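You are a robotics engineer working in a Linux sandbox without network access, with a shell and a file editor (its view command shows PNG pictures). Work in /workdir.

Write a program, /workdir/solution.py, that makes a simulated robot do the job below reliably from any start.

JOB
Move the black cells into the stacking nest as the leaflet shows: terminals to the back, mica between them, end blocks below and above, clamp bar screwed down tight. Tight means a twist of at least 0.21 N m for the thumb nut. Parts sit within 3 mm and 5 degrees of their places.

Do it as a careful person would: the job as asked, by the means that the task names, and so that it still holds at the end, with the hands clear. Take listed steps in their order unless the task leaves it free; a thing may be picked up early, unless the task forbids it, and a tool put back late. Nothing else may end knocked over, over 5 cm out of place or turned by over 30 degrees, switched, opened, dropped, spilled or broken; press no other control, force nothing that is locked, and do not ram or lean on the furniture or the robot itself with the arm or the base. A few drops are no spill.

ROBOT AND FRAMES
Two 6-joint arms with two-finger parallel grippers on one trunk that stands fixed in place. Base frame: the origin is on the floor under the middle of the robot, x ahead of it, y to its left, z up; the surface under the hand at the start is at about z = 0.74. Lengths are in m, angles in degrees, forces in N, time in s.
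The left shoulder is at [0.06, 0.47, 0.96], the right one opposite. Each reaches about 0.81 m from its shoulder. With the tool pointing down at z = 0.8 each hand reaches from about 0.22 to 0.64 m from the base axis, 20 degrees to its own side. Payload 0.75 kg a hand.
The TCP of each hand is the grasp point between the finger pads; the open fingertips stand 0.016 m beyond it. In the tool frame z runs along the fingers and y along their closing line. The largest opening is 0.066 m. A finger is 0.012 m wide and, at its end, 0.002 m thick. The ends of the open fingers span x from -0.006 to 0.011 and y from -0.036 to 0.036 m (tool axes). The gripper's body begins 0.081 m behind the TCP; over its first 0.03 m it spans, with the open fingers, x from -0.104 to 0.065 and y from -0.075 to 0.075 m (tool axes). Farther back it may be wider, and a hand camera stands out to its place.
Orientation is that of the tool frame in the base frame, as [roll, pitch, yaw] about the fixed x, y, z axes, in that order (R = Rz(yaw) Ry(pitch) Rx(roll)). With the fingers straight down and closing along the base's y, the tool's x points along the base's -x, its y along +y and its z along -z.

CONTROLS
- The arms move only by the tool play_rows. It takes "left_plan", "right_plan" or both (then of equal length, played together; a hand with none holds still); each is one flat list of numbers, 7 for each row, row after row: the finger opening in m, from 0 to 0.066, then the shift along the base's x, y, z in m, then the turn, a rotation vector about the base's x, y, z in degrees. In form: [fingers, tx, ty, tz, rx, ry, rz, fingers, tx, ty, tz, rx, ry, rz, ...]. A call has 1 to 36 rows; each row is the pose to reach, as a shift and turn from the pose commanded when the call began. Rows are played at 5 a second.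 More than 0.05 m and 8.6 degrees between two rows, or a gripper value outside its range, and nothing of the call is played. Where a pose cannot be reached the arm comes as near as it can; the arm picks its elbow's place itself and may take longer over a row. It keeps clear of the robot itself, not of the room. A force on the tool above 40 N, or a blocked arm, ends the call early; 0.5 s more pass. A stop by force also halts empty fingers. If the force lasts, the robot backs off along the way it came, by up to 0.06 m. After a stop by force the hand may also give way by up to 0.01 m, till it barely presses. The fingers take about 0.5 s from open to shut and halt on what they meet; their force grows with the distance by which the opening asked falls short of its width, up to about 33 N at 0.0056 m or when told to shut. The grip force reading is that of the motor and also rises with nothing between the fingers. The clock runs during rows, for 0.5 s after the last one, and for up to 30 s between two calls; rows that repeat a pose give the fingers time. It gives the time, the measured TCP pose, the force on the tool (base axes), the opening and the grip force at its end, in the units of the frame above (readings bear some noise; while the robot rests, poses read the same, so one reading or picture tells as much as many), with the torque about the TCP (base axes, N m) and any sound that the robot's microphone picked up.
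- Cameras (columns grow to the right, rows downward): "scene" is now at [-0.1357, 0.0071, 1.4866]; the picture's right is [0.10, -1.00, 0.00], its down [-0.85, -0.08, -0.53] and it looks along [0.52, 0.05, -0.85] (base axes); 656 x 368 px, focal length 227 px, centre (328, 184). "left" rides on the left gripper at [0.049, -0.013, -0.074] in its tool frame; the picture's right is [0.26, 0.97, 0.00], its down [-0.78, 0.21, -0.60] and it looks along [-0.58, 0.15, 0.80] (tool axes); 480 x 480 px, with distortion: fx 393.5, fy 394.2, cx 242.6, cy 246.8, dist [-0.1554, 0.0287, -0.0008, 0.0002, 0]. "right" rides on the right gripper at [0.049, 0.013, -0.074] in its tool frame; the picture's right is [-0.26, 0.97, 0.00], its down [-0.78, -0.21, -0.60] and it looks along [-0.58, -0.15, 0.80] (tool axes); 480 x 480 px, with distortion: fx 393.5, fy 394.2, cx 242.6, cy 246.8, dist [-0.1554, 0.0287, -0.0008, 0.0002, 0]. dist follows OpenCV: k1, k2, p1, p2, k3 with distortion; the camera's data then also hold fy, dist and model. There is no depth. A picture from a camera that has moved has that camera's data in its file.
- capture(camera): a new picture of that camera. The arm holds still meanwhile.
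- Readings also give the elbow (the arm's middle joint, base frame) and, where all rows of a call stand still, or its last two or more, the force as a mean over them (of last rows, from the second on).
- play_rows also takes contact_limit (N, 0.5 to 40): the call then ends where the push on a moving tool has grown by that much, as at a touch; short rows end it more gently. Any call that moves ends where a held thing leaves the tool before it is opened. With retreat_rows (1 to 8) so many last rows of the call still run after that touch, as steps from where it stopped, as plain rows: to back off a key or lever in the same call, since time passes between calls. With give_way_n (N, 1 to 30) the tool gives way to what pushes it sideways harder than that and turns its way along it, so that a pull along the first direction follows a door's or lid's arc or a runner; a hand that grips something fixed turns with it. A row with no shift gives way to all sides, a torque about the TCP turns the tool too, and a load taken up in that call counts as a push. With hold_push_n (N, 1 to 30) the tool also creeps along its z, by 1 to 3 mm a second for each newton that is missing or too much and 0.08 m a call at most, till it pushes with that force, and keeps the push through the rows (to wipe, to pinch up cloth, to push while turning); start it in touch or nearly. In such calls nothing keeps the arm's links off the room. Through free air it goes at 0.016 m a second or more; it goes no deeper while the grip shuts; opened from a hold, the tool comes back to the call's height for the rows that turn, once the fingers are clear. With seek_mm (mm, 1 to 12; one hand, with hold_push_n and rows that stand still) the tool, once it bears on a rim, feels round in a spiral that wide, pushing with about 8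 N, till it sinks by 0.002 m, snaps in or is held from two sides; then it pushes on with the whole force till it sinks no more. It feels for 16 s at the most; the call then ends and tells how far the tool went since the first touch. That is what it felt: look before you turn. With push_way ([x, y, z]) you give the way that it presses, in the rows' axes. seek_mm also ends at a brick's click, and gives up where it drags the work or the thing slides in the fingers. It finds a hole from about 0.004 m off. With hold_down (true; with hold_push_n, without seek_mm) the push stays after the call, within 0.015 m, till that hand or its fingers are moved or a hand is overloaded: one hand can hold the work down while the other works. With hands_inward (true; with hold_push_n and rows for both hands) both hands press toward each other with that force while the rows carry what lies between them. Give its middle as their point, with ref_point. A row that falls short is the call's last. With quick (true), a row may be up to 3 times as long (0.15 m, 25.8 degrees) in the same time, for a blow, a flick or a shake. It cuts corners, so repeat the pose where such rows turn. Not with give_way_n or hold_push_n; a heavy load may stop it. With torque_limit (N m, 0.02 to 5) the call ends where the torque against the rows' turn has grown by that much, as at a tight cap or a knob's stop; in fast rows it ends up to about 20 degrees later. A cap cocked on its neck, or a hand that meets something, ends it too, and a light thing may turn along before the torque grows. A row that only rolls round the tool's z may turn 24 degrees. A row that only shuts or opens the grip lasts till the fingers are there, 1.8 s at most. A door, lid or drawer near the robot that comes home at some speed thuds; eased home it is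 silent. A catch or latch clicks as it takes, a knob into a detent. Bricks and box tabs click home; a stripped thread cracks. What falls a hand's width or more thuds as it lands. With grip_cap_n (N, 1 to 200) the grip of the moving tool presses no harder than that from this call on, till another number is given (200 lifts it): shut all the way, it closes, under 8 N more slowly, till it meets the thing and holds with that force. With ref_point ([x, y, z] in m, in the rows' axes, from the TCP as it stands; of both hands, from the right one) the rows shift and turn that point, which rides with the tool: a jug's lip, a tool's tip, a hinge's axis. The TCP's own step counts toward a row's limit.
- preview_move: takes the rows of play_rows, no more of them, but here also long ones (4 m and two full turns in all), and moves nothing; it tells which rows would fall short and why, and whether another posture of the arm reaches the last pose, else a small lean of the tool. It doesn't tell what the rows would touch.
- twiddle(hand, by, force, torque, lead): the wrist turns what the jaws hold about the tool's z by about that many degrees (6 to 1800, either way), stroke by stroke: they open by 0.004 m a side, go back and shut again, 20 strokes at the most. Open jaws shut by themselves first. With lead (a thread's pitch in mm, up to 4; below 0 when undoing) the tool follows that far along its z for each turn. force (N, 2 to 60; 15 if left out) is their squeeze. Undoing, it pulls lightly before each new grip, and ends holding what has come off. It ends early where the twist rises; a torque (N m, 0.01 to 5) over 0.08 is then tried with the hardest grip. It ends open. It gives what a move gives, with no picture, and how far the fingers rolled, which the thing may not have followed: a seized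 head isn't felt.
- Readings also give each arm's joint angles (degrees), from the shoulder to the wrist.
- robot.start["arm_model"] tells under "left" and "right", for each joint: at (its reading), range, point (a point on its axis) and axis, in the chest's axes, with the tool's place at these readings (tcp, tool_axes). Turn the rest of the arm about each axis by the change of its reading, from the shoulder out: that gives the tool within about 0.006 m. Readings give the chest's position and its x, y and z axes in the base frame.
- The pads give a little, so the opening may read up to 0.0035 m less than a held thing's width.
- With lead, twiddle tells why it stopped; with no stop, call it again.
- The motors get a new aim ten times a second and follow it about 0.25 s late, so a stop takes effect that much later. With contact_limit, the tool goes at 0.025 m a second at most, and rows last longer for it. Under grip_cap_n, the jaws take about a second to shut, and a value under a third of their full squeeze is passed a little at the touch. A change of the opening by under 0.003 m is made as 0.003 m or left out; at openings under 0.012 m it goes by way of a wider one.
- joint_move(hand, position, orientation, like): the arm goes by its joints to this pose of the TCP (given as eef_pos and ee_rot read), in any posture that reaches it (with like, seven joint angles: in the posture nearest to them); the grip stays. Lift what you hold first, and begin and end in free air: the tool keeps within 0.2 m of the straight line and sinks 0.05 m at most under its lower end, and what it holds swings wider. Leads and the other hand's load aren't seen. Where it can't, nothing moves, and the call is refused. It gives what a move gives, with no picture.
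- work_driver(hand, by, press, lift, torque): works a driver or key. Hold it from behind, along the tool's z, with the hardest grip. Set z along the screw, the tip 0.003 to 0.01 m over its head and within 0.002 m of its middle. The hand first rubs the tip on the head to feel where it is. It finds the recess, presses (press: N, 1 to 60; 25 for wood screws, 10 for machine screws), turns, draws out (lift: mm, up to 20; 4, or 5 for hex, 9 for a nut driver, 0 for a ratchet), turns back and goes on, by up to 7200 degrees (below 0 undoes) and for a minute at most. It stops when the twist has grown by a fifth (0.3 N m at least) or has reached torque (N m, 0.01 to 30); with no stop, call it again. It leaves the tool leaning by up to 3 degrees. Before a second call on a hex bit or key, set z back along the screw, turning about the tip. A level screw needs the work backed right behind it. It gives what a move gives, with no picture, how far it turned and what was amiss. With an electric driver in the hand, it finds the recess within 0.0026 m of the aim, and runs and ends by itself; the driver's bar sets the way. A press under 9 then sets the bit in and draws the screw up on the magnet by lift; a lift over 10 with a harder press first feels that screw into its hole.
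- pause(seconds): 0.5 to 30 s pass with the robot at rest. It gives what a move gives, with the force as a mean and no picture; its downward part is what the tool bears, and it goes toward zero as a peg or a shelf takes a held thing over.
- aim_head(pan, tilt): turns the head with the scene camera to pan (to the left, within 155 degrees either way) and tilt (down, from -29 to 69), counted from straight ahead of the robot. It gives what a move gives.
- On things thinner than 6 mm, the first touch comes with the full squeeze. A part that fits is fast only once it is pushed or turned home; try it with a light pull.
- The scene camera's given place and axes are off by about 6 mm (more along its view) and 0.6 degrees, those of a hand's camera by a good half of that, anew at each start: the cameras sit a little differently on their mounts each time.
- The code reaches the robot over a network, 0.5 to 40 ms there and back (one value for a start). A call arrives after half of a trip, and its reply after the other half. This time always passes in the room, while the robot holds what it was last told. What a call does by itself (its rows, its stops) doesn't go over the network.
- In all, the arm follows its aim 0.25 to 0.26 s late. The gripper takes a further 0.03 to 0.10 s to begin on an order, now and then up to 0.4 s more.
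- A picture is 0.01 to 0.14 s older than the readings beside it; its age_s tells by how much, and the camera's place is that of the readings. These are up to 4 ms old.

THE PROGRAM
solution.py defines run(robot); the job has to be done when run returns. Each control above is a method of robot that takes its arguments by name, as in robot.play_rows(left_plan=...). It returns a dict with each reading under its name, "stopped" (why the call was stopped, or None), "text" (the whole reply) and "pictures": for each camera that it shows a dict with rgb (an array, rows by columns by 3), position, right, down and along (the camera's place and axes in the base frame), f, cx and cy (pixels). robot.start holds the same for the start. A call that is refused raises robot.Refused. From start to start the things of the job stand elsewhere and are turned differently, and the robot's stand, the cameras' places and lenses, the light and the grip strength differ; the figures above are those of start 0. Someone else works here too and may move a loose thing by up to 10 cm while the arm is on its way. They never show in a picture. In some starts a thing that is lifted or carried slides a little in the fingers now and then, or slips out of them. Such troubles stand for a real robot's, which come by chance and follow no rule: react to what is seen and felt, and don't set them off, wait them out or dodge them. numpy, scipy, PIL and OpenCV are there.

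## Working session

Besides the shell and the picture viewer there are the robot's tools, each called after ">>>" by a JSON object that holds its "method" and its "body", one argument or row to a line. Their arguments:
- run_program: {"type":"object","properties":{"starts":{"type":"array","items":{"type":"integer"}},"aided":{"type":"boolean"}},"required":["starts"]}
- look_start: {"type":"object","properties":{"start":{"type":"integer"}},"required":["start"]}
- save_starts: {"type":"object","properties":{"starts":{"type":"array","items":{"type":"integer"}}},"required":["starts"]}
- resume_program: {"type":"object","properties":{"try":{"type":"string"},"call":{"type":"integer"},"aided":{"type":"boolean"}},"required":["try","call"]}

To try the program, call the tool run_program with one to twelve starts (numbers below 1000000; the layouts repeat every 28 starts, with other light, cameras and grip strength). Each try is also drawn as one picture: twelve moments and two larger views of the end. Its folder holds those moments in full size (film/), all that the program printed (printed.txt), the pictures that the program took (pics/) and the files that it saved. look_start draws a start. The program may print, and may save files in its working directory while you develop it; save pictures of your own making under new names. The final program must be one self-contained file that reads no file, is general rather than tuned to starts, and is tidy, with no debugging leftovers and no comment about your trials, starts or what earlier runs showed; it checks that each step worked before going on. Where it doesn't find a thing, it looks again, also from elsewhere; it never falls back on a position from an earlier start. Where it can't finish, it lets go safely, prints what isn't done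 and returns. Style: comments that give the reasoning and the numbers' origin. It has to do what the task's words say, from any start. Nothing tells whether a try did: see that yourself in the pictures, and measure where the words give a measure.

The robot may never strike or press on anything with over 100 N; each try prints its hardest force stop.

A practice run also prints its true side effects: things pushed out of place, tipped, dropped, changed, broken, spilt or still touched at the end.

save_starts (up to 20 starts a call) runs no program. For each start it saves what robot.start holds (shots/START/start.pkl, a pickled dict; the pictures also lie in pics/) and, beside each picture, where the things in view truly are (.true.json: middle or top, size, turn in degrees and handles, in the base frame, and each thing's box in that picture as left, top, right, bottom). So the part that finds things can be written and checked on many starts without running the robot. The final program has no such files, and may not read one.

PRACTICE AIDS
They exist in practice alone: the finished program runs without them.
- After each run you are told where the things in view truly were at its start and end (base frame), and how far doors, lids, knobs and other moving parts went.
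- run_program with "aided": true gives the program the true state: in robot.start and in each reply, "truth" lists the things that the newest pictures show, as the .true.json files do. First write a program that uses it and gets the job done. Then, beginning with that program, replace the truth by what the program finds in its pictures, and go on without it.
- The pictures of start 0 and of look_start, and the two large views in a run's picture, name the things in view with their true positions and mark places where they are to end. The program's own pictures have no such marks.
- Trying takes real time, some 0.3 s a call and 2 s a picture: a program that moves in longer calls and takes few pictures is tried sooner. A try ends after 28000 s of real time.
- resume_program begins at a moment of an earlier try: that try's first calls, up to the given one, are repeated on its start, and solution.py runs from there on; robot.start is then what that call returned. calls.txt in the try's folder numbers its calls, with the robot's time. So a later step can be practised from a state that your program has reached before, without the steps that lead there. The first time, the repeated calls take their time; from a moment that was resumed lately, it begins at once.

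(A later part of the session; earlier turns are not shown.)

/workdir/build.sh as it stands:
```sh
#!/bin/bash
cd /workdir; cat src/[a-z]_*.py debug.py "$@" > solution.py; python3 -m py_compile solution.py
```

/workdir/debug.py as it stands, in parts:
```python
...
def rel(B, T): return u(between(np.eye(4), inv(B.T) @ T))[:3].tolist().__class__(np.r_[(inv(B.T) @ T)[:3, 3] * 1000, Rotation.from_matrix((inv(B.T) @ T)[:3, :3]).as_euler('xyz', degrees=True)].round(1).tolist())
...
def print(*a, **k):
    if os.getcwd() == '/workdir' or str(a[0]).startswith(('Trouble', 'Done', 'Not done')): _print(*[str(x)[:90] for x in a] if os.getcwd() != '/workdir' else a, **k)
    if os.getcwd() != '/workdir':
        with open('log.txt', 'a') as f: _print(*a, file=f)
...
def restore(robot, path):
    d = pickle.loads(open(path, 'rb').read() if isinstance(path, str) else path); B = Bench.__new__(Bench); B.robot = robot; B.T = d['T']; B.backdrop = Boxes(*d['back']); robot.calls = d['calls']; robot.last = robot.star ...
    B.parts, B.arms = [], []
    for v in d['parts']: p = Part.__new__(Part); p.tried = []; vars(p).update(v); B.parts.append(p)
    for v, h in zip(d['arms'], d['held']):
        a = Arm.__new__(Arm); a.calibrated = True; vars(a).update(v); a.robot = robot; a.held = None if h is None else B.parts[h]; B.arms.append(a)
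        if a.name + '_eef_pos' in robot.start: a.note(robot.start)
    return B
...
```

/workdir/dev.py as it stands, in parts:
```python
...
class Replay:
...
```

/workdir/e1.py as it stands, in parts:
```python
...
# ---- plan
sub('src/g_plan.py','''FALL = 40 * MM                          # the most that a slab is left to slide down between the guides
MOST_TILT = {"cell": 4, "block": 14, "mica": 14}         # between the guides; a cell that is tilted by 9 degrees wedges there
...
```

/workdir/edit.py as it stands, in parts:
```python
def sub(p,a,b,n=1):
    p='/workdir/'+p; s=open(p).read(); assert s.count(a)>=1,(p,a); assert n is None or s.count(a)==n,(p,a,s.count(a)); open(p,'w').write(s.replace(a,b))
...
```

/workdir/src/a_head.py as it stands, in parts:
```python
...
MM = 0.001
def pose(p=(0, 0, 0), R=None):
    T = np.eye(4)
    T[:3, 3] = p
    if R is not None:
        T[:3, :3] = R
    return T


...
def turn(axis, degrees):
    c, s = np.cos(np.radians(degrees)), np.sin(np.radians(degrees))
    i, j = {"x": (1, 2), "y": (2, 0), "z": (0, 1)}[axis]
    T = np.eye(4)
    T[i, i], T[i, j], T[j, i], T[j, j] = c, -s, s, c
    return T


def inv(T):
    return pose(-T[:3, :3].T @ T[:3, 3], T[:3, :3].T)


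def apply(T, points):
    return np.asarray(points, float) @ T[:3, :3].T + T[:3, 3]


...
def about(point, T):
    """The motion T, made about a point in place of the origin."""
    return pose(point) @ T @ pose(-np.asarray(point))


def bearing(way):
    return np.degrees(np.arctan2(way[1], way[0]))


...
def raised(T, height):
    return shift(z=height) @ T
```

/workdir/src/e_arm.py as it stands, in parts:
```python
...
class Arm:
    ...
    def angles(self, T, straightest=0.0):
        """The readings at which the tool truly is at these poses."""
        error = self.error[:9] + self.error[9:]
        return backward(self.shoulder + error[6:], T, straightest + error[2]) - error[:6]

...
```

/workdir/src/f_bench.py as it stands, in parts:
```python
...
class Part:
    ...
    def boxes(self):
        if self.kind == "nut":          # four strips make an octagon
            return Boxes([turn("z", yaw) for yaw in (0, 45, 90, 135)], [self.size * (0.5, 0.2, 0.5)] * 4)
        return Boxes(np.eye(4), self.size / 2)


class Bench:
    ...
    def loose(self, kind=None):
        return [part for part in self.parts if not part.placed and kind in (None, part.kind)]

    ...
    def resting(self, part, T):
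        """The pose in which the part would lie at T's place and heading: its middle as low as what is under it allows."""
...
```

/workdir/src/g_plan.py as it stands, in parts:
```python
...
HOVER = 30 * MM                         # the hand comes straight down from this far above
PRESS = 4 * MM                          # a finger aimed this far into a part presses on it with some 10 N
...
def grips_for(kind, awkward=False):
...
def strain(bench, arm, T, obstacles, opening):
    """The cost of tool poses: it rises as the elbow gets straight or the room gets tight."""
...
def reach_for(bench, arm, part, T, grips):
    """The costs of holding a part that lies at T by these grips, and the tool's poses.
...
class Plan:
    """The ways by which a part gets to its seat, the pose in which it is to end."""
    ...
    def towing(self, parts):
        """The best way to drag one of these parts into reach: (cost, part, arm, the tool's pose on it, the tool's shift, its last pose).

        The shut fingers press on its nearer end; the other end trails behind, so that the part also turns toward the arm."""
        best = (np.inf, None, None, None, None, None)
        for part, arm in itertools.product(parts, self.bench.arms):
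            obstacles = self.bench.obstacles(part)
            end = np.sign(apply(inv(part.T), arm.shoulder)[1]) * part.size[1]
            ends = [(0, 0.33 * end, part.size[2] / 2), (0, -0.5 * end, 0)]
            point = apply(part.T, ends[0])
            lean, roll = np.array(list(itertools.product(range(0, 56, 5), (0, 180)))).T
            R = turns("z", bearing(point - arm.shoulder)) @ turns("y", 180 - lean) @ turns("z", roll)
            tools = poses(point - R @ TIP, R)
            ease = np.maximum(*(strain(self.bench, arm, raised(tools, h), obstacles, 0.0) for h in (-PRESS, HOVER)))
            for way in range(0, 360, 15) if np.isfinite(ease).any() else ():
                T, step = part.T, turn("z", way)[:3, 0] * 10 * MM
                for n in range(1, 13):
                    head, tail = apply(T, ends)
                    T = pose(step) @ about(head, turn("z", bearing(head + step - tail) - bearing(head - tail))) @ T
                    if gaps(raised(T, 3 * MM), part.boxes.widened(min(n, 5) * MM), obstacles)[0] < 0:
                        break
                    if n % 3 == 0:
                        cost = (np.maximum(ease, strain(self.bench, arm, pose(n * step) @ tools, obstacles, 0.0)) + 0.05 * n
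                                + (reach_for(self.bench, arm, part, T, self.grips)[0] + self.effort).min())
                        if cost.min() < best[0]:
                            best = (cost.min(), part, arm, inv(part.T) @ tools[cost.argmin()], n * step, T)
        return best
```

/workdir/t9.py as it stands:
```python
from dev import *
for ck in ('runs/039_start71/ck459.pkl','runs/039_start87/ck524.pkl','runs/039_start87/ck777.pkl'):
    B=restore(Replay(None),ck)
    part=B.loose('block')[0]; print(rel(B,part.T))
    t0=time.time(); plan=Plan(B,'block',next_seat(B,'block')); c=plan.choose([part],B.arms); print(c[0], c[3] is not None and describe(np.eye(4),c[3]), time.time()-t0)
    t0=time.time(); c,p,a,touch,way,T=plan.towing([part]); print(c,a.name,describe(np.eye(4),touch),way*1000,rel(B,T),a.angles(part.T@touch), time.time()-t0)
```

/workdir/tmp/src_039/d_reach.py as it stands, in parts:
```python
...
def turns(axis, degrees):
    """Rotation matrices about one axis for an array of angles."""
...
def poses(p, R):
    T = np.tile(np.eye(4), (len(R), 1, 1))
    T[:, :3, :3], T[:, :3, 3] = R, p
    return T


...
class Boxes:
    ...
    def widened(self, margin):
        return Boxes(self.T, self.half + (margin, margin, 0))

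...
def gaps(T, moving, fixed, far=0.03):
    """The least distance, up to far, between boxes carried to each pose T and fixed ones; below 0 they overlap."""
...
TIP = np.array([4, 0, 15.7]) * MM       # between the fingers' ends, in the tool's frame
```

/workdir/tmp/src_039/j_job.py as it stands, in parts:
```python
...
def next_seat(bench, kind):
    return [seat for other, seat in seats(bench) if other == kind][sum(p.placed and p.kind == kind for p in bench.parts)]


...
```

```bash
cd /workdir && cat src/d_reach.py && cat > t10.py <<'E'
from dev import *
B=restore(Replay(None),'runs/039_start71/ck459.pkl')
part=B.loose('block')[0]; print(rel(B,part.T), B.T[:3,3], part.T[:3,3])
for p in B.parts: print(p.kind, p.placed, rel(B,p.T))
plan=Plan(B,'block',next_seat(B,'block'))
arm=B.arms[1]
obstacles=B.obstacles(part)
end = np.sign(apply(inv(part.T), arm.shoulder)[1]) * part.size[1]
ends = [(0, 0.33 * end, part.size[2] / 2), (0, -0.5 * end, 0)]
point = apply(part.T, ends[0]); print(point, end)
lean, roll = np.array(list(itertools.product(range(0, 56, 5), (0, 180)))).T
R = turns("z", bearing(point - arm.shoulder)) @ turns("y", 180 - lean) @ turns("z", roll)
tools = poses(point - R @ TIP, R)
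for h in (-PRESS,0,HOVER): print(h, strain(B, arm, raised(tools, h), obstacles, 0.0))
print(arm.angles(tools))
print(gaps(raised(part.T, 3 * MM), part.boxes.widened(MM), obstacles))
print(gaps(raised(B.resting(part,part.T), 3 * MM), part.boxes.widened(MM), obstacles), rel(B,B.resting(part,part.T)))
E
python3 t10.py
```

```text
# ---------------------------------------------------------------------------
# Reach and room. An arm's six angles are: swing of the shoulder, slope of the
# upper arm from the vertical, bend of the elbow, and the wrist's roll, pitch and
# roll. Lengths and ranges are those of robot.start["arm_model"].
# ---------------------------------------------------------------------------
UPPER_ARM, FOREARM, HAND = 0.3059, 0.3, 0.1997
LOWEST = np.array([-150, -60, 11, -172, 15, -172])      # the controller straightens the elbow to 10 degrees only
HIGHEST = np.array([150, 81.2, 150, 172, 123, 172])
SPARE = np.array([5, 1, 4, 5, 5, 5])                    # what a plan leaves of each range for corrections


def turns(axis, degrees):
    """Rotation matrices about one axis for an array of angles."""
    c, s = np.cos(np.radians(np.ravel(degrees))), np.sin(np.radians(np.ravel(degrees)))
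    i, j = {"x": (1, 2), "y": (2, 0), "z": (0, 1)}[axis]
    R = np.tile(np.eye(3), (len(c), 1, 1))
    R[:, i, i], R[:, i, j], R[:, j, i], R[:, j, j] = c, -s, s, c
    return R


def poses(p, R):
    T = np.tile(np.eye(4), (len(R), 1, 1))
    T[:, :3, :3], T[:, :3, 3] = R, p
    return T


def forward(shoulder, q):
    """For rows of angles: poses of the tool, of the link before its roll, and of the forearm at the wrist."""
    q = np.atleast_2d(q)
    swing = turns("z", q[:, 0])
    fore = swing @ turns("y", q[:, 1] + q[:, 2])
    wrist = shoulder + UPPER_ARM * (swing @ turns("y", q[:, 1]))[:, :, 2] + FOREARM * fore[:, :, 2]
    fore = fore @ turns("z", q[:, 3])
    link = fore @ turns("y", q[:, 4])
    tcp = wrist + HAND * link[:, :, 2]
    return poses(tcp, link @ turns("z", q[:, 5])), poses(tcp, link), poses(wrist, fore)


def backward(shoulder, T, straightest=0.0):
    """Rows of angles for tool poses, elbow up. Where the elbow would be straighter than asked, the tool falls short."""
    T = np.reshape(T, (-1, 4, 4))
    w = T[:, :3, 3] - HAND * T[:, :3, 2] - shoulder
    bend = np.arccos(np.clip(((w ** 2).sum(1) - UPPER_ARM ** 2 - FOREARM ** 2) / (2 * UPPER_ARM * FOREARM), -1, 1))
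    bend = np.maximum(bend, np.radians(straightest))
    slope = (np.arctan2(np.hypot(w[:, 0], w[:, 1]), w[:, 2])
             - np.arctan2(FOREARM * np.sin(bend), UPPER_ARM + FOREARM * np.cos(bend)))
    q = np.degrees([np.arctan2(w[:, 1], w[:, 0]), slope, bend])
    M = (turns("z", q[0]) @ turns("y", q[1] + q[2])).transpose(0, 2, 1) @ T[:, :3, :3]
    wrist = [np.arctan2(M[:, 1, 2], M[:, 0, 2]), np.arccos(np.clip(M[:, 2, 2], -1, 1)), np.arctan2(M[:, 2, 1], -M[:, 2, 0])]
    return np.vstack([q, np.degrees(wrist)]).T


class Boxes:
    """Boxes for the check of room: their poses and half sizes."""

    def __init__(self, T=(), half=()):
        self.T, self.half = np.reshape(T, (-1, 4, 4)), np.reshape(half, (-1, 3))

    @classmethod
    def of(cls, *ranges):
        """From ranges of x, y and z in mm."""
        ranges = np.array(ranges, float) * MM
        return cls([pose(r.mean(1)) for r in ranges], abs(ranges[:, :, 1] - ranges[:, :, 0]) / 2)

    def at(self, T):
        return Boxes(T @ self.T, self.half)

    def __add__(self, other):
        return Boxes(np.concatenate([self.T, other.T]), np.concatenate([self.half, other.half]))

    def widened(self, margin):
        return Boxes(self.T, self.half + (margin, margin, 0))

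    def top(self, points):
        """The height of the highest box over or under each point."""
        top = np.full(points.shape[:-1], -1.0)
        for T, half in zip(self.T, self.half):
            local, up = (points - T[:3, 3]) @ T[:3, :3], T[2, :3] + 1e-9
            ends = (np.sign(up) * half - local) / up, (-np.sign(up) * half - local) / up
            leave, enter = ends[0].min(-1), ends[1].max(-1)
            top = np.where(enter < leave, np.maximum(top, points[..., 2] + leave), top)
        return top


def gaps(T, moving, fixed, far=0.03):
    """The least distance, up to far, between boxes carried to each pose T and fixed ones; below 0 they overlap."""
    A = (np.reshape(T, (-1, 1, 4, 4)) @ moving.T)
    least = np.full(len(A), far)
    if not len(fixed.T):
        return least
    span_a = (abs(A[..., :3, :3]) @ moving.half[:, :, None])[..., 0]
    span_b = (abs(fixed.T[:, :3, :3]) @ fixed.half[:, :, None])[..., 0]
    near = np.ones(A.shape[:2] + (len(fixed.T),), bool)
    for k in range(3):
        near &= abs(A[:, :, None, k, 3] - fixed.T[:, k, 3]) < span_a[:, :, None, k] + span_b[:, k] + far
    n, i, j = np.nonzero(near)
    # Two boxes are apart along one of 15 axes: their own, and those across an edge of each.
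    back = A[n, i, :3, :3].transpose(0, 2, 1)
    R, t = back @ fixed.T[j, :3, :3], back @ (fixed.T[j, :3, 3:] - A[n, i, :3, 3:])
    theirs = R.transpose(0, 2, 1)
    across = np.cross(np.eye(3)[:, None], theirs[:, None]).reshape(-1, 9, 3)
    axes = np.concatenate([np.broadcast_to(np.eye(3), R.shape), theirs, across], 1)
    apart = (abs(axes @ t) - abs(axes) @ moving.half[i, :, None] - abs(axes @ R) @ fixed.half[j, :, None])[..., 0]
    length = np.linalg.norm(axes, axis=2)
    np.minimum.at(least, n, np.where(length > 1e-3, apart / (length + 1e-9), -1).max(1, initial=-1))
    return least


def finger_boxes(opening):
    """The fingers in the tool's frame, without their last 6 mm: those are meant to come close to things."""
    half = opening / 2 / MM
    steps = (((-4, 11), (1, 6), (0, 10)), ((-9, 14), (2, 12), (-12, 0)), ((-16, 18), (3, 20), (-27, -12)),
             ((-25, 25), (5, 26), (-50, -27)), ((-19, 19), (5, 26), (-72, -50)))
    return Boxes.of(*((x, (s * (half + y[0]), s * (half + y[1])), z) for x, y, z in steps for s in (-1, 1)))


def body_boxes(side):
    """The rest of the hand in its tool frame, as the other hand's camera measured it."""
    body = Boxes.of(((-19, 19), (-75, 75), (-97, -72)), ((-37, 14), (-15, 15), (-135, -72)),
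                    ((19, 50), (-side * 20, -side * 6), (-90, -78)))
    housing = Boxes.of(((-24, 45), (-23, 23), (-13, 13))).at(shift(-85 * MM, 0, -113 * MM) @ turn("y", 25))
    camera = Boxes.of(((-8, 8), (-side * 26, -side * 3), (-8, 8))).at(shift(54 * MM, 0, -80 * MM) @ turn("y", -36))
    return body + housing + camera


def fixture_boxes():
    """The bench and what stands fixed on it."""
    ranges = [((-600, 600), (-900, 900), (-50, 0)), ((-69, 69), (-121, 123), (0, 9)),
              ((-152, 129), (123, 462), (0, 9)), ((-55, 55), (-117, 117), (0, 22))]
    for sx, sy in itertools.product((-1, 1), repeat=2):
        ranges += [((sx * 27, sx * 38.5), (sy * 63.4, sy * 80), (22, 151)), ((sx * 16.4, sx * 27), (sy * 74.7, sy * 80), (22, 151)),
                   ((sx * 38, sx * 52), (sy * 69, sy * 74), (22, 70))]
    for y in (-97, 97):
        ranges += [((-8, 8), (y - 8.5, y + 8.5), (22, 145)), ((-4, 4), (y - 4, y + 4), (145, 171))]
    ranges += [((-119, 105), (y + s * inner, y + s * 80), (0, top))
               for y in (207, 380) for s in (-1, 1) for inner, top in ((53, 16), (76, 20))]
    ranges += [((-170, 145), (y - 4.5, y + 4.5), (0, 10)) for y in RAILS]
    return Boxes.of(*ranges)


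FIXTURE_BOXES = fixture_boxes()
DECK = Boxes.of(((-300, 178), (-600, 600), (0, 838)))   # the robot's own body, as far as preview_move keeps the hands off it
LINK_BOXES = Boxes.of(((-34, 13), (-15, 15), (-168, -132)), ((-34, 2), (-25, 25), (-168, -132)),
                      ((-20, 13), (-25, 25), (-215, -168)))
FOREARM_BOXES = Boxes.of(((-19, 19), (-24, 24), (-300, 15)))
TIP = np.array([4, 0, 15.7]) * MM       # between the fingers' ends, in the tool's frame
[190.2, -199.2, 5.0, -0.3, 4.1, 13.4] [0.5 0.1 0.7] [ 0.7 -0.1  0.7]
cell True [-0.4, -1.1, 39.5, -0.6, 0.9, -0.3]
cell True [1.8, 0.3, 57.3, 0.2, -3.7, -0.7]
cell True [0.9, 1.0, 74.1, -0.0, -3.4, 0.0]
cell True [-0.3, 0.6, 91.2, 0.3, -3.8, 0.1]
cell True [0.1, 0.3, 124.7, -0.4, -0.7, -0.3]
cell True [0.5, -0.7, 107.3, 0.4, -3.1, 0.1]
mica True [-0.4, 0.4, 49.3, 0.1, -0.1, 179.8]
mica True [0.4, 0.2, 65.7, 0.7, -0.0, -0.0]
mica True [0.3, -0.1, 83.8, -0.1, -0.1, 179.6]
mica True [-0.3, -0.3, 99.8, 0.2, -0.2, 0.2]
mica True [-0.6, -0.6, 117.1, 0.2, -0.3, 0.0]
block False [190.2, -199.2, 5.0, -0.3, 4.1, 13.4]
block True [0.5, -0.6, 27.1, 0.2, -0.1, -0.0]
bar False [-107.8, -7.7, 5.6, -0.3, 0.1, 5.5]
nut False [-177.3, -61.0, 8.4, -8.3, -3.6, -0.5]
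nut False [-183.6, -1.5, 9.2, -0.4, 0.8, -0.8]
[ 0.7 -0.2  0.8] -0.148
-0.004 [inf inf inf inf inf inf inf inf inf inf 0.6 inf 0.  inf 0.  inf inf inf inf inf inf inf inf inf]
0 [inf inf inf inf inf inf inf inf inf inf 0.5 inf 0.  inf 0.  inf inf inf inf inf inf inf inf inf]
0.03 [inf inf inf inf inf inf inf inf inf inf 0.2 inf 0.  inf 0.  inf 0.  inf inf inf inf inf inf inf]
[[  22.9   89.3    0.1    2.4   90.2    4.4]
 [  22.9   89.3    0.1    2.4   90.2  184.4]
 [  22.9   89.3    0.1    2.5   85.2    4.4]
 [  22.9   89.3    0.1    2.5   85.2  184.3]
 [  22.8   89.5    0.1    2.6   80.     4.3]
 [  22.8   89.6    0.1    2.6   79.9  184.3]
 [  22.8   89.8    0.1    2.6   74.7    4.3]
 [  22.8   90.     0.1    2.6   74.5  184.3]
 [  22.8   90.3    0.1    2.7   69.2    4.2]
 [  22.8   82.4   16.6    2.8   60.6  184.1]
 [  22.8   77.8   26.6    2.9   50.1    4. ]
 [  22.7   75.5   32.     3.    47.1  183.9]
 [  22.7   73.1   37.9    3.2   38.5    3.7]
 [  22.7   71.7   41.7    3.3   36.2  183.6]
 [  22.7   70.1   46.2    3.7   28.3    3.3]
 [  22.7   69.2   49.1    3.8   26.3  183.2]
 [  22.7   68.2   52.7    4.5   18.8    2.4]
 [  22.7   67.6   55.     4.8   17.   182.1]
 [  22.6   67.    57.9    6.9    9.7   -0. ]
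 [  22.6   66.7   59.9    7.9    8.   179. ]
 [  22.6   66.6   62.2   40.9    1.1  -34. ]
 [  22.6   66.6   63.7  118.9    0.7   67.9]
 [  22.6   66.7   65.6  175.1    7.2 -168.2]
 [  22.6   66.9   66.8  176.2    8.6   10.7]]
[-0.]
[0.] [190.2, -199.2, 6.0, 0.0, 0.0, 13.4]
```

```bash
cd /workdir && python3 - <<'E'
from edit import *
sub('src/g_plan.py','''                T, step = part.T, turn("z", way)[:3, 0] * 10 * MM
''','''                T, step = resting, turn("z", way)[:3, 0] * 10 * MM
''')
sub('src/g_plan.py','''            obstacles = self.bench.obstacles(part)
            end = np.sign''','''            obstacles, resting = self.bench.obstacles(part), self.bench.resting(part, part.T)
            end = np.sign''')
sub('src/g_plan.py','''            point = apply(part.T, ends[0])
''','''            point = apply(resting, ends[0])
''')
sub('src/g_plan.py','inv(part.T) @ tools[cost.argmin()], n * step, T)','inv(resting) @ tools[cost.argmin()], n * step, T)')
E
python3 t9.py
```

```text
[190.2, -199.2, 5.0, -0.3, 4.1, 13.4]
inf False 3.92716383934021Traceback (most recent call last):
  File "/workdir/t9.py", line 6, in <module>
    t0=time.time(); c,p,a,touch,way,T=plan.towing([part]); print(c,a.name,describe(np.eye(4),touch),way*1000,rel(B,T),a.angles(part.T@touch), time.time()-t0)
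                                                                   ^^^^^^
AttributeError: 'NoneType' object has no attribute 'name'
```

```bash
cd /workdir && cat >> t10.py <<'E'
resting=B.resting(part,part.T)
point = apply(resting, ends[0])
tools = poses(point - R @ TIP, R)
ease = np.maximum(*(strain(B, arm, raised(tools, h), obstacles, 0.0) for h in (-PRESS, HOVER))); print(ease)
for way in range(180, 330, 15):
    T, step = resting, turn("z", way)[:3, 0] * 10 * MM
    for n in range(1, 13):
        head, tail = apply(T, ends)
        T = pose(step) @ about(head, turn("z", bearing(head + step - tail) - bearing(head - tail))) @ T
        g=gaps(raised(T, 3 * MM), part.boxes.widened(min(n, 5) * MM), obstacles)[0]
        if g<0: print(way,n,'hit',g*1000,rel(B,T)); break
        if n%3==0: print(way,n,rel(B,T), np.maximum(ease, strain(B, arm, pose(n * step) @ tools, obstacles, 0.0)).min(), (reach_for(B, arm, part, T, plan.grips)[0] + plan.effort).min())
E
python3 t10.py | tail -40
```

```text
 [  22.7   69.2   49.1    3.8   26.3  183.2]
 [  22.7   68.2   52.7    4.5   18.8    2.4]
 [  22.7   67.6   55.     4.8   17.   182.1]
 [  22.6   67.    57.9    6.9    9.7   -0. ]
 [  22.6   66.7   59.9    7.9    8.   179. ]
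 [  22.6   66.6   62.2   40.9    1.1  -34. ]
 [  22.6   66.6   63.7  118.9    0.7   67.9]
 [  22.6   66.7   65.6  175.1    7.2 -168.2]
 [  22.6   66.9   66.8  176.2    8.6   10.7]]
[-0.]
[0.] [190.2, -199.2, 6.0, 0.0, 0.0, 13.4]
[inf inf inf inf inf inf inf inf inf inf 0.5 inf 0.  inf 0.  inf inf inf inf inf inf inf inf inf]
180 3 hit -2.614152140141913 [172.0, -197.6, 6.0, 0.0, 0.0, -0.5]
195 3 hit -1.5619842110979494 [172.8, -205.4, 6.0, 0.0, 0.0, -0.3]
210 3 [174.8, -212.7, 6.0, 0.0, 0.0, 0.7] 0.0 inf
210 4 hit -6.999999869841232 [169.5, -217.7, 6.0, 0.0, 0.0, -3.2]
225 3 [178.0, -219.0, 6.0, 0.0, 0.0, 2.5] 0.0 inf
225 4 hit -1.8540985230470501 [173.7, -225.9, 6.0, 0.0, 0.0, -0.8]
240 3 [182.2, -223.9, 6.0, 0.0, 0.0, 4.8] 0.0 inf
240 6 hit -3.5876721825662115 [173.0, -249.6, 6.0, 0.0, 0.0, -2.3]
255 3 [187.1, -227.2, 6.0, 0.0, 0.0, 7.5] 0.0 inf
255 6 [183.1, -255.8, 6.0, 0.0, 0.0, 2.8] 0.0 inf
255 9 [178.3, -284.6, 6.0, 0.0, 0.0, -1.0] 0.0020038818198341744 inf
255 10 hit -1.0945761236050215 [176.6, -294.3, 6.0, 0.0, 0.0, -2.1]
270 3 [192.3, -228.7, 6.0, 0.0, 0.0, 10.5] 0.0 inf
270 6 [194.0, -258.4, 6.0, 0.0, 0.0, 8.2] 0.0 inf
270 9 [195.3, -288.2, 6.0, 0.0, 0.0, 6.4] 0.0 inf
270 12 [196.2, -318.1, 6.0, 0.0, 0.0, 5.0] 0.0 inf
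285 3 [197.5, -228.3, 6.0, 0.0, 0.0, 13.7] 0.0 inf
285 6 [204.9, -257.4, 6.0, 0.0, 0.0, 13.8] 0.0 inf
285 9 [212.3, -286.5, 6.0, 0.0, 0.0, 14.0] 0.0 inf
285 12 [219.7, -315.6, 6.0, 0.0, 0.0, 14.1] 0.0 inf
300 3 [202.2, -226.1, 6.0, 0.0, 0.0, 16.8] 0.0 inf
300 6 [214.8, -252.9, 6.0, 0.0, 0.0, 19.4] 0.0 inf
300 9 [227.9, -279.6, 6.0, 0.0, 0.0, 21.5] 0.0221529803165909 inf
300 12 [241.4, -306.3, 6.0, 0.0, 0.0, 23.2] 0.22751895586746052 inf
315 3 [206.1, -222.2, 6.0, 0.0, 0.0, 19.7] 0.0 inf
315 6 [223.1, -245.2, 6.0, 0.0, 0.0, 24.8] 0.19504423432313278 inf
315 9 [241.0, -268.2, 6.0, 0.0, 0.0, 28.9] inf inf
315 12 [259.7, -291.0, 6.0, 0.0, 0.0, 32.1] inf inf
```

```bash
cd /workdir && python3 - <<'E'
from edit import *
sub('src/g_plan.py','''        best = (np.inf, None, None, None, None, None)
''','''        best = (np.inf, None, None, None, None, None)
        grips, effort = grips_for(self.kind, True)
        grips, effort = grips[effort < 3], effort[effort < 3]       # afterwards a slightly awkward grip has to do
''')
sub('src/g_plan.py','''(reach_for(self.bench, arm, part, T, self.grips)[0] + self.effort).min())''','''(reach_for(self.bench, arm, part, T, grips)[0] + effort).min())''')
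E
python3 t9.py
```

```text
[190.2, -199.2, 5.0, -0.3, 4.1, 13.4]
inf False 4.348210573196411
2.947884547031812 right lean30.0 tilt0.0 yaw101.0 x-0.0 al-48.8 d6.0 [-23.3 -86.9   0. ] [178.3, -284.6, 6.0, 0.0, 0.0, -1.0] [[22.6 76.8 29.1  3.6 47.8  3.6]] 0.2749967575073242
[191.2, -198.0, 5.5, 1.1, 4.3, 1.5]
7.6534269660666485 lean45.0 tilt5.0 yaw160.0 x0.0 al-30.0 d-6.3 6.135945796966553
2.4065306403236906 right lean30.0 tilt0.0 yaw113.1 x-0.0 al-48.8 d6.0 [-21.2  21.2   0. ] [179.2, -177.3, 6.0, 0.0, 0.0, -9.3] [[22.4 73.2 36.2  7.1 42.7 -2.3]] 0.4183323383331299
[197.9, -193.4, 4.6, 0.1, 1.6, 2.7]
9.234892031710565 lean45.0 tilt5.0 yaw160.0 x0.0 al-60.0 d-6.3 5.523082733154297
2.6589115164453454 right lean35.0 tilt0.0 yaw112.0 x-0.0 al-48.8 d6.0 [-26.  15.   0.] [182.7, -179.0, 6.0, 0.0, 0.0, -10.0] [[23.  71.  43.5  4.6 31.2 -1.2]] 0.39131712913513184
```

```bash
cd /workdir && cat > ex35.py <<'E'
RESUME='/workdir/runs/039_start71/ck459.pkl'
def STOP(B): return sum(p.placed for p in B.parts) >= 13 or max(a.reply['t'] for a in B.arms) > 2500
Bench.__init__ = lambda s, r: None
E
./build.sh ex35.py; grep -n CHECKPOINT runs/039_start71/log.txt | sed -n 12,20p
```

```text
394:CHECKPOINT 9 call 356 t=751.2,783.8 cpu=227
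417:CHECKPOINT 10 call 380 t=831.9,793.3 cpu=235
445:CHECKPOINT 11 call 415 t=842.9,890.0 cpu=251
467:CHECKPOINT 12 call 436 t=932.3,899.4 cpu=259
495:CHECKPOINT 12 call 459 t=983.1,987.4 cpu=268
517:CHECKPOINT 12 call 468 t=1010.0,1014.6 cpu=273
539:CHECKPOINT 12 call 477 t=1037.3,1041.8 cpu=279
562:CHECKPOINT 12 call 488 t=1068.0,1072.5 cpu=285
584:CHECKPOINT 12 call 497 t=1095.7,1100.2 cpu=291
```

>>> {"method": "resume_program", "body": {
  "try": "039_start71",
  "call": 459
}}

```text
start 71: the program ran to its end; ended at 1054 s after 42 calls; force stops 6, the hardest at 53 N; side effects: none; picture: runs/040_start71/film.png
truly, at the start (base frame, m): end block middle [0.323, -0.166, 0.756], turned -92.0 degrees; black cell middle [0.385, 0.257, 0.763], turned -90.0 degrees; mica strip middle [0.328, -0.339, 0.751], turned -90.0 degrees; black cell middle [0.471, 0.257, 0.763], turned 90.0 degrees; mica strip middle [0.426, -0.163, 0.751], turned -86.0 degrees; black cell middle [0.565, 0.257, 0.763], turned -90.0 degrees; mica strip middle [0.425, -0.335, 0.751], turned -90.0 degrees; black cell middle [0.385, 0.43, 0.763], turned -90.0 degrees; mica strip middle [0.51, -0.16, 0.751], turned -90.0 degrees; black cell middle [0.475, 0.43, 0.763], turned -90.0 degrees; mica strip middle [0.532, -0.366, 0.75], turned -90.0 degrees; black cell middle [0.561, 0.43, 0.763], turned 90.0 degrees; end block middle [0.666, -0.151, 0.746], turned -79.0 degrees; clamp bar middle [0.372, 0.042, 0.746], turned -84.0 degrees; thumb nut middle [0.59, 0.022, 0.749], turned -107.0 degrees; thumb nut middle [0.302, -0.009, 0.749], turned 176.0 degrees
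truly, at the end (base frame, m): end block middle [0.481, 0.051, 0.768], turned -90.0 degrees; black cell middle [0.482, 0.05, 0.798], turned -90.0 degrees; black cell middle [0.481, 0.051, 0.865], turned -90.0 degrees; mica strip middle [0.481, 0.05, 0.806], turned -90.0 degrees; black cell middle [0.481, 0.051, 0.831], turned -90.0 degrees; black cell middle [0.481, 0.051, 0.781], turned -90.0 degrees; black cell middle [0.481, 0.051, 0.814], turned -90.0 degrees; black cell middle [0.482, 0.049, 0.848], turned -90.0 degrees; end block middle [0.479, 0.049, 0.878], turned -90.0 degrees; clamp bar middle [0.372, 0.042, 0.746], turned -84.0 degrees; thumb nut middle [0.297, 0.049, 0.749], turned -143.0 degrees; thumb nut middle [0.302, -0.009, 0.749], turned 176.0 degrees; blue cell middle [0.395, -0.66, 0.797], turned 90.0 degrees; blue cell middle [0.395, -0.745, 0.797], turned -90.0 degrees; blue cell middle [0.535, -0.66, 0.797], turned -90.0 degrees; blue cell middle [0.535, -0.745, 0.797], turned 90.0 degrees
Not done: the nuts aren't both tight. A bar isn't in place. A nut isn't in place.
```

```bash
cd /workdir && cut -c1-220 runs/040_start71/log.txt
```

```text
CHECKPOINT 12 call 459 t=987.5,987.5 cpu=1
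    tow 2.947884547031812 lean30.0 tilt0.0 yaw101.0 x-0.0 al-48.8 d6.0 [-23.3 -86.9   0. ] [190.2, -199.2, 5.0, -0.3, 4.1, 13.4] [178.3, -284.6, 6.0, 0.0, 0.0, -1.0]
  look0 c461 right fix 0/0 d=[ 0.9  0.6  2.5  0.2 -0.3 -0. ] | 109/113 d=[ 1.9  0.3 -0.5 -0.1  0.8  0.2]
  look1 c465 right fix 0/0 d=[-0.2 -0.  -0.3 -0.   0.1  0. ] | 146/149 d=[ 0.  -0.1  0.1 -0.  -0.4 -0.1]
    towed [ 5.   1.4  9.1  0.4 -1.1  0. ] F[-3.4, -1.0, 3.8] T[-0.02, 0.09, 0.04] 
    towed [ 2.2 10.   8.7  0.5 -0.8  0.3] F[6.4, 3.4, 0.1] T[-0.01, 0.08, 0.02] 
  look2 c470 right fix 160/211 d=[-0.5  0.8 -0.4  0.1  0.   0.1] | 79/90 d=[-4.4 10.1 -1.8 -1.3  3.1  6.1]
    lies [174.0, -274.5, 4.2, -1.1, 3.1, 5.1]
  look3 c472 right fix 106/111 d=[ 2.2 -0.4  1.2 -0.  -0.5 -0. ] | 189/194 d=[ 1.2 -0.4 -0.6  0.5 -0.9  0.8]
    take block right lean-40.0 tilt0.0 yaw-13.3 x0.1 al0.0 d1.9 off [ 2.4 15.2 30.1  6.7  4.1  7.3]
  look4 c474 right fix 99/106 d=[ 0.7  0.4  0.6 -0.2 -0.1  0. ] | 209/228 d=[-0.2  0.  -0.  -0.3  0.1  0. ]
    take block right lean-40.0 tilt0.0 yaw-13.3 x0.1 al0.0 d1.9 off [ 1.6  0.5 20.5  0.2  0.3  0.3]
  look5 c478 right fix 95/112 d=[-0.1  0.1 -0.1  0.   0.1  0. ] | 196/229 d=[-0.4  0.   0.  -0.1  0.2  0. ]
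    take block right lean-40.0 tilt0.0 yaw-13.3 x0.1 al0.0 d1.8 off [ 1.8  0.  18.1  0.4  0.3  0.2]
  look6 c480 right fix 96/110 d=[-0.2 -0.1 -0.4 -0.   0.1  0. ] | 196/227 d=[-0.   0.1 -0.2 -0.1 -0.   0. ]
    take block right lean-40.0 tilt0.0 yaw-13.3 x0.1 al-0.0 d1.9 off [ 0.2  0.3 20.3  0.3  0.2  0.2]
    at grip [-0.5 -0.2 -2.4 -0.1  0.2  0.1] touch True F[-4.5, -1.5, 2.9] T[-0.01, 0.05, 0.06] 
    opening 0.0525 33.2
  look7 c488 right fix 54/67 d=[ 0.1  0.2  0.3  0.   0.  -0. ] | 202/227 d=[ 0.9 -0.7  0.8  3.5 -0.4 -3.6]
    held lean-40.5 tilt-0.3 yaw-5.0 x0.4 al-3.3 d-0.1 at [172.3, -274.2, 33.7, -0.3, 0.3, -2.4] 0.0525
    to seat 0.0 [0. 0. 0. 0. 0.] fall 1
  look8 c490 right fix 238/255 d=[-0.8 -0.7 -2.5 -0.5  0.3 -0.1] | 127/156 d=[ 0.  0. -0. -0. -0.  0.]
    held lean-40.5 tilt-0.3 yaw-5.0 x0.4 al-3.3 d-0.1 at [-2.0, -4.3, 163.6, -0.9, 0.7, 0.3] 0.0525
  look9 c493 right fix 268/293 d=[ 0.1  0.3 -0.2 -0.1 -0.   0. ] | 141/189 d=[-0.   0.   0.3  0.3  0.5  0.1]
    held lean-40.0 tilt-0.6 yaw-5.1 x0.3 al-3.5 d0.2 at [-1.4, 0.3, 160.1, 0.8, 0.4, 0.4] 0.0525
      lower [-0.   0.4  0.3  0.2 -0.   0. ] F[0.9, 2.4, 0.7] T[-0.12, 0.04, 0.12] 
  look10 c495 right fix 264/290 d=[ 0.   0.2  0.2 -0.  -0.1 -0. ] | 155/195 d=[ 0.3 -0.1 -0.   0.6 -0.7  0.7]
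    held lean-40.7 tilt-1.5 yaw-4.9 x0.4 al-3.7 d-0.0 at [-0.9, -0.2, 144.4, -0.2, 0.9, 0.0] 0.0525
    entered 12 13 [-0.9 -0.2  0.2 -0.2  0.9  0.1]
      lower [ 0.7  1.1  1.9  0.  -0.1  0.1] F[-1.9, -3.0, -1.0] T[-0.04, 0.11, 0.06] 
    release [-0.1, 0.8, 142.1, -0.5, 0.8, -0.0] F[-1.9, -3.0, -1.0] T[-0.04, 0.11, 0.06]  room [12.1] [ 41.9  57.9  47.1  38.1  47.9 124.4]
  look11 c499 right fix 458/493 d=[-0.4  0.2 -0.1 -0.   0.   0. ] | 112/133 d=[ 0.1 -1.  -1.2  2.8  0.8 -0.4]
    rests [0.1, -1.0, 137.8, 2.8, 0.8, -0.4] 0.81
CHECKPOINT 13 call 500 t=987.5,1048.4 cpu=12
Not done: the nuts aren't both tight. A bar isn't in place. A nut isn't in place.
```

```bash
cd /workdir && cat src/g_find.py src/i_screw.py
```

```text
# ---------------------------------------------------------------------------
# Finding the fixture and the parts.
# ---------------------------------------------------------------------------
WANTED = {"cell": 6, "mica": 5, "block": 2, "bar": 1, "nut": 2}
MADE_OF = {"cell": ("black", "red"), "mica": ("tan",), "block": ("metal", "grey", "white"), "bar": ("orange",),
           "nut": ("black",)}
MAP_STEP = 3 * MM
MAP = np.stack(np.meshgrid(np.arange(-0.25, 0.36, MAP_STEP), np.arange(-0.6, 0.6, MAP_STEP), indexing="ij"), -1)
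HEAD_DOUBT = np.diag(spread(6, 0.6) ** 2)               # how far off the head camera's given pose is


def find_fixture(picture):
    """The bench frame, from the head camera's picture; None if the fixture doesn't show."""
    best = (-np.inf, None)
    for x, y in itertools.product(np.arange(0.36, 0.62, 0.05), np.arange(-0.25, 0.26, 0.05)):
        fixture = Thing(BENCH + FIXTURE, shift(x, y, BENCH_Z), spread([50, 50, 0.1], [0.01, 0.01, 10]))
        view = View(picture, [fixture], picture.T, np.eye(4), HEAD_DOUBT / 100)
        best = max(best, (view.search(40, range(-9, 10, 3), fixture, width=6), view), key=lambda pair: pair[0])
    view = best[1].fit().fit()
    return view.things[0].T if view.things[0].share > 0.35 else None


def from_above(bench, view, height):
    """Maps of the bench at a height: the stuff that is seen, the stuff that is foreseen, and what is in sight."""
    picture = view.picture
    X = apply(inv(view.tool @ view.mount) @ bench.T, np.dstack([MAP, np.full(MAP.shape[:2], height)]))
    uv = picture.pixel(X)
    in_sight = picture.inside(uv) & (X[..., 2] > 0)
    seen, foreseen = np.zeros((2,) + in_sight.shape, int)
    seen[in_sight] = picture.stuffs()[tuple(np.round(uv[in_sight]).astype(int).T[::-1])]
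    depth, foreseen[in_sight], _ = view.cast(uv[in_sight])
    in_sight[in_sight] = depth > X[in_sight, 2] - 25 * MM
    return seen, foreseen, in_sight


def find_backdrop(bench, view):
    """Boxes for what stands behind the fixture, such as the leaflet: it begins where the green bench ends for long."""
    seen, _, in_sight = from_above(bench, view, 0.0)
    covered = cv2.blur(np.where(in_sight, seen != STUFF["green"], 0.5).astype(np.float32), (9, 1))
    boxes, depth = Boxes(), round(0.09 / MAP_STEP)      # deeper than any part that lies there
    first = np.searchsorted(MAP[:, 0, 0], 0.14)
    for j in range(0, MAP.shape[1], 10):
        feet = [i for i in range(first, len(MAP) - depth) if covered[i, j] > 0.8 and covered[i:i + depth, j].mean() > 0.9]
        if feet:                        # the leaflet leans back by some 30 degrees; 20 are reckoned with
            boxes += Boxes.of(((0, 60), (-20, 20), (0, 320))).at(shift(*MAP[feet[0], j]) @ turn("y", 20))
    return boxes


def likely_places(kind, maps):
    """Where the maps show a patch of the kind's size and colour that nothing known accounts for: x, y and heading."""
    def mean(image, patch):
        return cv2.filter2D(image.astype(np.float32), -1, patch / patch.sum(), borderType=cv2.BORDER_CONSTANT)

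    seen, foreseen, in_sight = maps
    own = [STUFF[name] for name in MADE_OF[kind]]
    evidence = np.where(np.isin(seen, own), 1.0 - np.isin(foreseen, own), -1.0) * in_sight
    count = int(np.hypot(*SIZE[kind][:2]) / 2 / MAP_STEP) + 7
    offsets = np.stack(np.meshgrid(*[np.arange(-count, count + 1) * MAP_STEP] * 2, indexing="ij"), -1)
    yaws, scores = range(0, 180, 180 if kind == "nut" else 5), []
    for yaw in yaws:
        local = abs(offsets @ turn("z", yaw)[:2, :2])
        beyond = np.hypot(*local.T) - SIZE[kind][0] / 2 if kind == "nut" else (local - SIZE[kind][:2] / 2).max(-1)
        inside, ring = beyond < -MM, (beyond > 9 * MM) & (beyond < 18 * MM)
        label = 1.0
        if kind == "cell":              # two black ends with the bright label between them
            inside &= local[..., 1] > 42 * MM
            label = mean(seen == STUFF["metal"], (local < (12 * MM, 28 * MM)).all(-1))
        scores.append(mean(evidence, inside) - 1.5 * mean(evidence > 0, ring) + label - 1)
    # Beyond these bounds are the bench's dark front edge and the next table.
    score = np.where((MAP[..., 0] > -0.22) & (abs(MAP[..., 1]) < 0.5), np.max(scores, 0), -1)
    yaw = np.array(yaws)[np.argmax(scores, 0)]
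    for _ in range(WANTED[kind] + 4):
        best = np.unravel_index(score.argmax(), score.shape)
        if score[best] < (-0.15 if kind == "cell" else 0.2):   # cells lie close together, which lowers their scores
            return
        say('  candidate', kind, MAP[best] * 1000, yaw[best], round(float(score[best]), 2))  # DEV
        yield (*MAP[best], yaw[best])
        local = abs((MAP - MAP[best]) @ turn("z", yaw[best])[:2, :2])
        score[(local < 0.8 * SIZE[kind][:2]).all(-1)] = -1


def missing(bench):
    return [kind for kind, count in WANTED.items() if sum(part.kind == kind for part in bench.parts) < count]


def terminals_first(view, T):
    """A cell's pose, turned round if its red terminal shows at the other side."""
    ways = [T, T @ turn("z", 180)]
    tab = np.array([(x, y, 7) for x in (19, 22, 25) for y in (34, 42, 50)]) * MM
    uv = np.array([view.picture.pixel(apply(inv(view.tool @ view.mount) @ way, tab)) for way in ways])
    redness = pick(view.picture.colour, uv)[..., 1].mean(1)
    return ways[int(redness[1] > redness[0] + 0.15)]


def discover(bench, view, level):
    """Add the missing parts that the view shows lying about that high over the bench."""
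    for kind in missing(bench):
        eye, top = (view.tool @ view.mount)[:3, 3], level + SIZE[kind][2]
        for x, y, yaw in likely_places(kind, from_above(bench, view, top)):
            part, T = Part(kind, None, ROUGHLY), bench.T @ shift(x, y, top) @ turn("z", yaw)
            sight = T[:3, 3] - eye
            for _ in range(2):          # along the line of sight to the height at which it rests
                part.T = bench.resting(part, T)
                T[:3, 3] += sight * np.clip(part.T[2, 3] + part.size[2] / 2 - T[2, 3], -0.012, 0.012) / sight[2]
            if abs(part.T[2, 3] + part.size[2] / 2 - T[2, 3]) > 12 * MM:
                continue
            view.things.insert(0, Thing(SOLIDS[kind], part.T))
            bench.match(view, 0, [(T, ROUGHLY) for T in bench.ways_to_lie(part, part.T)], 20)
            thing = view.things[0]
            say('    fit', thing.matched, thing.seen, rel(bench, thing.T))  # DEV
            if thing.share > 0.45 and gaps(thing.T, part.boxes, bench.obstacles())[0] > -6 * MM:
                part.T = thing.T = thing.expected = terminals_first(view, thing.T) if kind == "cell" else thing.T
                bench.parts.append(part)
                if kind not in missing(bench):
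                    break
            else:
                view.things.pop(0)


def head_view(bench, picture):
    """Fit the head camera's view, and forget the parts that it clearly doesn't show in their places."""
    things = [Thing(SOLIDS[part.kind], part.T) for part in bench.parts]
    view = View(picture, things + [Thing(BENCH + FIXTURE, bench.T)], picture.T, np.eye(4), HEAD_DOUBT)
    view.search(16)
    view.fit()
    for part, thing in list(zip(bench.parts, things)):
        say('  head', part.kind, rel(bench, part.T), thing.matched, thing.seen)  # DEV
        if not bench.in_the_nest(part) and thing.seen > 20 and thing.share < 0.5:
            bench.parts.remove(part)
            view.things.remove(thing)
    return view


def find_bench(bench):
    """Find the fixture with the head camera, and measure each hand's camera and each arm's errors against it."""
    for arm in bench.arms:
        bench.park(arm)
    for pan, tilt in ((0, 50), (15, 62), (-15, 40)):
        bench.robot.aim_head(pan=pan, tilt=tilt)
        picture = Picture(bench.robot.capture(camera="scene")["pictures"]["scene"])
        T = find_fixture(picture)
        if T is not None:
            break
    else:
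        raise Trouble("the stacking nest isn't to be seen")
    bench.T = T
    view = head_view(bench, picture)
    for _ in range(2):                  # parts hide edges of the fixture, so the first fit, without them, is a little off
        bench.parts, view.things = [], view.fit().things[-1:]
        bench.backdrop = find_backdrop(bench, view)
        discover(bench, view, 8 * MM)
    bench.T = upright(picture.T @ inv(view.tool) @ T)
    bench.T[2, 3] = BENCH_Z
    for part in bench.parts:
        part.T = bench.T @ inv(T) @ part.T
    debug_view(bench, None, view, None)  # DEV
    for arm in bench.arms[::-1]:
        bench.go_and_see(arm, apply(bench.T, (-0.05, 0.18 * arm.side, 0)))


def look_closely(bench, part):
    """Look at a part with the nearer hand's camera, else with the other's. Returns whether it is there."""
    point = part.T[:3, 3]
    arms = sorted(bench.arms, key=lambda arm: np.linalg.norm(point - arm.shoulder))
    return any(bench.go_and_see(arm, point, part) and part.share > 0.45 for arm in arms)


def confirm(bench):
    """Look closely at each part that is only roughly known, and forget those that aren't there or are known twice."""
    for part in sorted(bench.loose(), key=lambda part: -part.T[1, 3]):
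        if np.array_equal(part.sd, ROUGHLY) and not (
                look_closely(bench, part) and gaps(part.T, part.boxes, bench.obstacles(part, fixed=False))[0] > -6 * MM):
            say('not confirmed', part.kind, rel(bench, part.T))  # DEV
            bench.parts.remove(part)


def find_parts(bench, anew):
    """Find the missing parts, with the hands' cameras what the head camera doesn't show. anew: doubt all that is loose."""
    # A part that has slipped may also lie in the nest or across the guides.
    levels = [8 * MM, max([part.T[2, 3] + part.size[2] / 2 - BENCH_Z for part in bench.parts if part.placed] + [NEST_FLOOR]),
              GUIDE_TOP]
    for part in bench.loose() if anew else ():
        part.sd = ROUGHLY
    for n in range(2):                  # only what a close look has shown to be gone is searched for
        if missing(bench) if n else anew:
            for arm in bench.arms:
                bench.park(arm)
            view = head_view(bench, Picture(bench.robot.capture(camera="scene")["pictures"]["scene"]))
            for level in levels:
                discover(bench, view, level)
            debug_view(bench, None, view, None)  # DEV
        confirm(bench)
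    left, right = bench.arms
    for arm, x, y in ((left, 110, 0), (left, 100, 300), (left, -120, 300), (left, -120, 50),
                      (right, 110, -50), (right, 100, -300), (right, -120, -300), (right, -120, 0)):
        view = missing(bench) and bench.go_and_see(arm, apply(bench.T, (x * MM, y * MM, 0)))
        for level in levels if view else ():
            discover(bench, view, level)
        confirm(bench)
    say('missing', missing(bench))  # DEV


# ---------------------------------------------------------------------------
# Screwing a nut down: stroke by stroke, the hand turning about the stud.
# ---------------------------------------------------------------------------
NUT_SET, NUT_HOME = 174.5 * MM, 166 * MM                # height of a nut's middle on the stud's end, and on the bar
PITCH = 1.25 * MM                       # M8
TIGHT, WRIST_FRICTION = 0.21, 0.07      # N m; the second is what a turn in free air reads
STROKE_STEP = 6                         # degrees between the poses of a stroke
NUT_JAWS = 44 * MM


def stroke_for(bench, nut):
    """The arm and its grips along the longest clockwise stroke, of half a turn at most, that it can make with ease."""
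    best = (-np.inf, None, None)
    for arm, lean in itertools.product(bench.arms, range(-45, 46, 3)):
        grips = make_grips("nut", [0], [lean], [0], skews=range(540, 0, -STROKE_STEP))[0]
        tools = pose(nut.T[:3, 3]) @ grips
        cost = np.maximum(*(strain(bench, arm, raised(tools, h), bench.obstacles(nut), NUT_JAWS) for h in (0, 15 * MM)))
        for count in range(7, 32, 4):
            worst = np.lib.stride_tricks.sliding_window_view(cost, count).max(1)
            merit, first = np.log(count) - worst.min() - 0.01 * abs(lean), worst.argmin()
            if merit > best[0]:
                best = (merit, arm, grips[first:first + count])
    if best[1] is None:
        raise Trouble("a nut on its stud is out of reach")
    return best[1:]


def screw_down(bench, nut):
    """Turn a nut that sits on its stud down on the bar, and tighten it."""
    _, y, z = apply(inv(bench.T), nut.T[:3, 3])
    nut.T = bench.T @ shift(0, np.sign(y) * STUD_Y, z)
    arm, grips = stroke_for(bench, nut)

    def tools(some, height=0.0):
        return raised(pose(nut.T[:3, 3]) @ grips[some], height)

    def look():
        """Measure how far down the nut is; in all other ways the stud holds it."""
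        before, nut.sd = nut.T, spread([0.3, 0.3, 2], 0.2)
        bench.look(arm, nut)
        say('nut', rel(bench, nut.T), nut.share)  # DEV
        nut.T = raised(before, nut.T[2, 3] - before[2, 3])

    def expect(there):
        if not there:
            nut.placed = False
            raise Trouble("a nut isn't on its stud")

    bench.use(arm)
    for height in (25 * MM, 15 * MM):
        come_over(bench, arm, tools(0, height), NUT_JAWS)
        look()
    expect(nut.share > 0.3)
    firm, twists = 0, []                # how many strokes of the final tightening are left, and what they have read
    for n in range(int(1.5 * (NUT_SET - NUT_HOME) / PITCH * 360 / STROKE_STEP / (len(grips) - 1)) + 12):
        check(arm.settle(tools(0), spread([1.2, 1.2, 2.2], 2), pace=0.5), "reaching for a nut")
        arm.fingers(0.0, 3)
        expect(abs(arm.opening - nut.size[0]) < 5 * MM)
        # The hand bears down by a millimetre, so that the thread takes.
        gripped, path = apply(arm.tool, TIP), arm.angles(tools(slice(1, None), min(arm.tool[2, 3] - tools(0)[2, 3], 2 * MM) - MM))
        if not firm:
            stopped = arm.follow(path, free=False, torque_limit=TIGHT + 0.04)
        elif firm > 1:
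            # The pads slip round the nut at 0.3 to 0.5 N m, so this can't strip the thread. Brisk strokes get the most out of them.
            stopped = arm.follow(path[:10], pace=2, free=False, quick=True)
        else:                           # by single steps over one of the nut's twelve corners, to read the twist that it holds
            for q in path[:7]:
                check(arm.follow(q[None], pace=0.3, free=False), "tightening a nut")
                twists.append(arm.reply[arm.name + "_torque"][2])
            stopped, nut.tight = None, sorted(twists)[-2] > TIGHT + WRIST_FRICTION
            say('twists', twists)  # DEV
        # On a nut that has come home one pad may slip and the other roll the hand off sideways.
        held_up = stopped or np.linalg.norm(apply(arm.tool, TIP) - gripped) > 7 * MM
        reached = np.linalg.norm(arm.angles(tools(slice(None))) - arm.q, axis=1).argmin()
        say('stroke', n, firm, force(arm)[:80], (apply(arm.tool, TIP) - gripped) * 1000, reached, len(path))  # DEV
        arm.fingers(NUT_JAWS, 2)
        if nut.tight:
            break
        nut.T = raised(nut.T, -PITCH * STROKE_STEP * reached / 360 * (not firm))
        if held_up:
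            check(bench.rise(arm, 15 * MM), "leaving a nut")
        check(arm.follow(arm.angles(tools(slice(reached, None, -1), 15 * MM if held_up else MM))), "turning back")
        if held_up or n % 4 == 0:
            look()
        if firm:
            firm -= 1
        elif held_up and nut.T[2, 3] < BENCH_Z + NUT_HOME + 2.5 * MM:   # higher up it is cocked, or the hand is off its axis
            firm = 5
    check(bench.rise(arm, 20 * MM), "leaving a nut")
    if not nut.tight:
        raise Trouble("a nut doesn't get tight")
```

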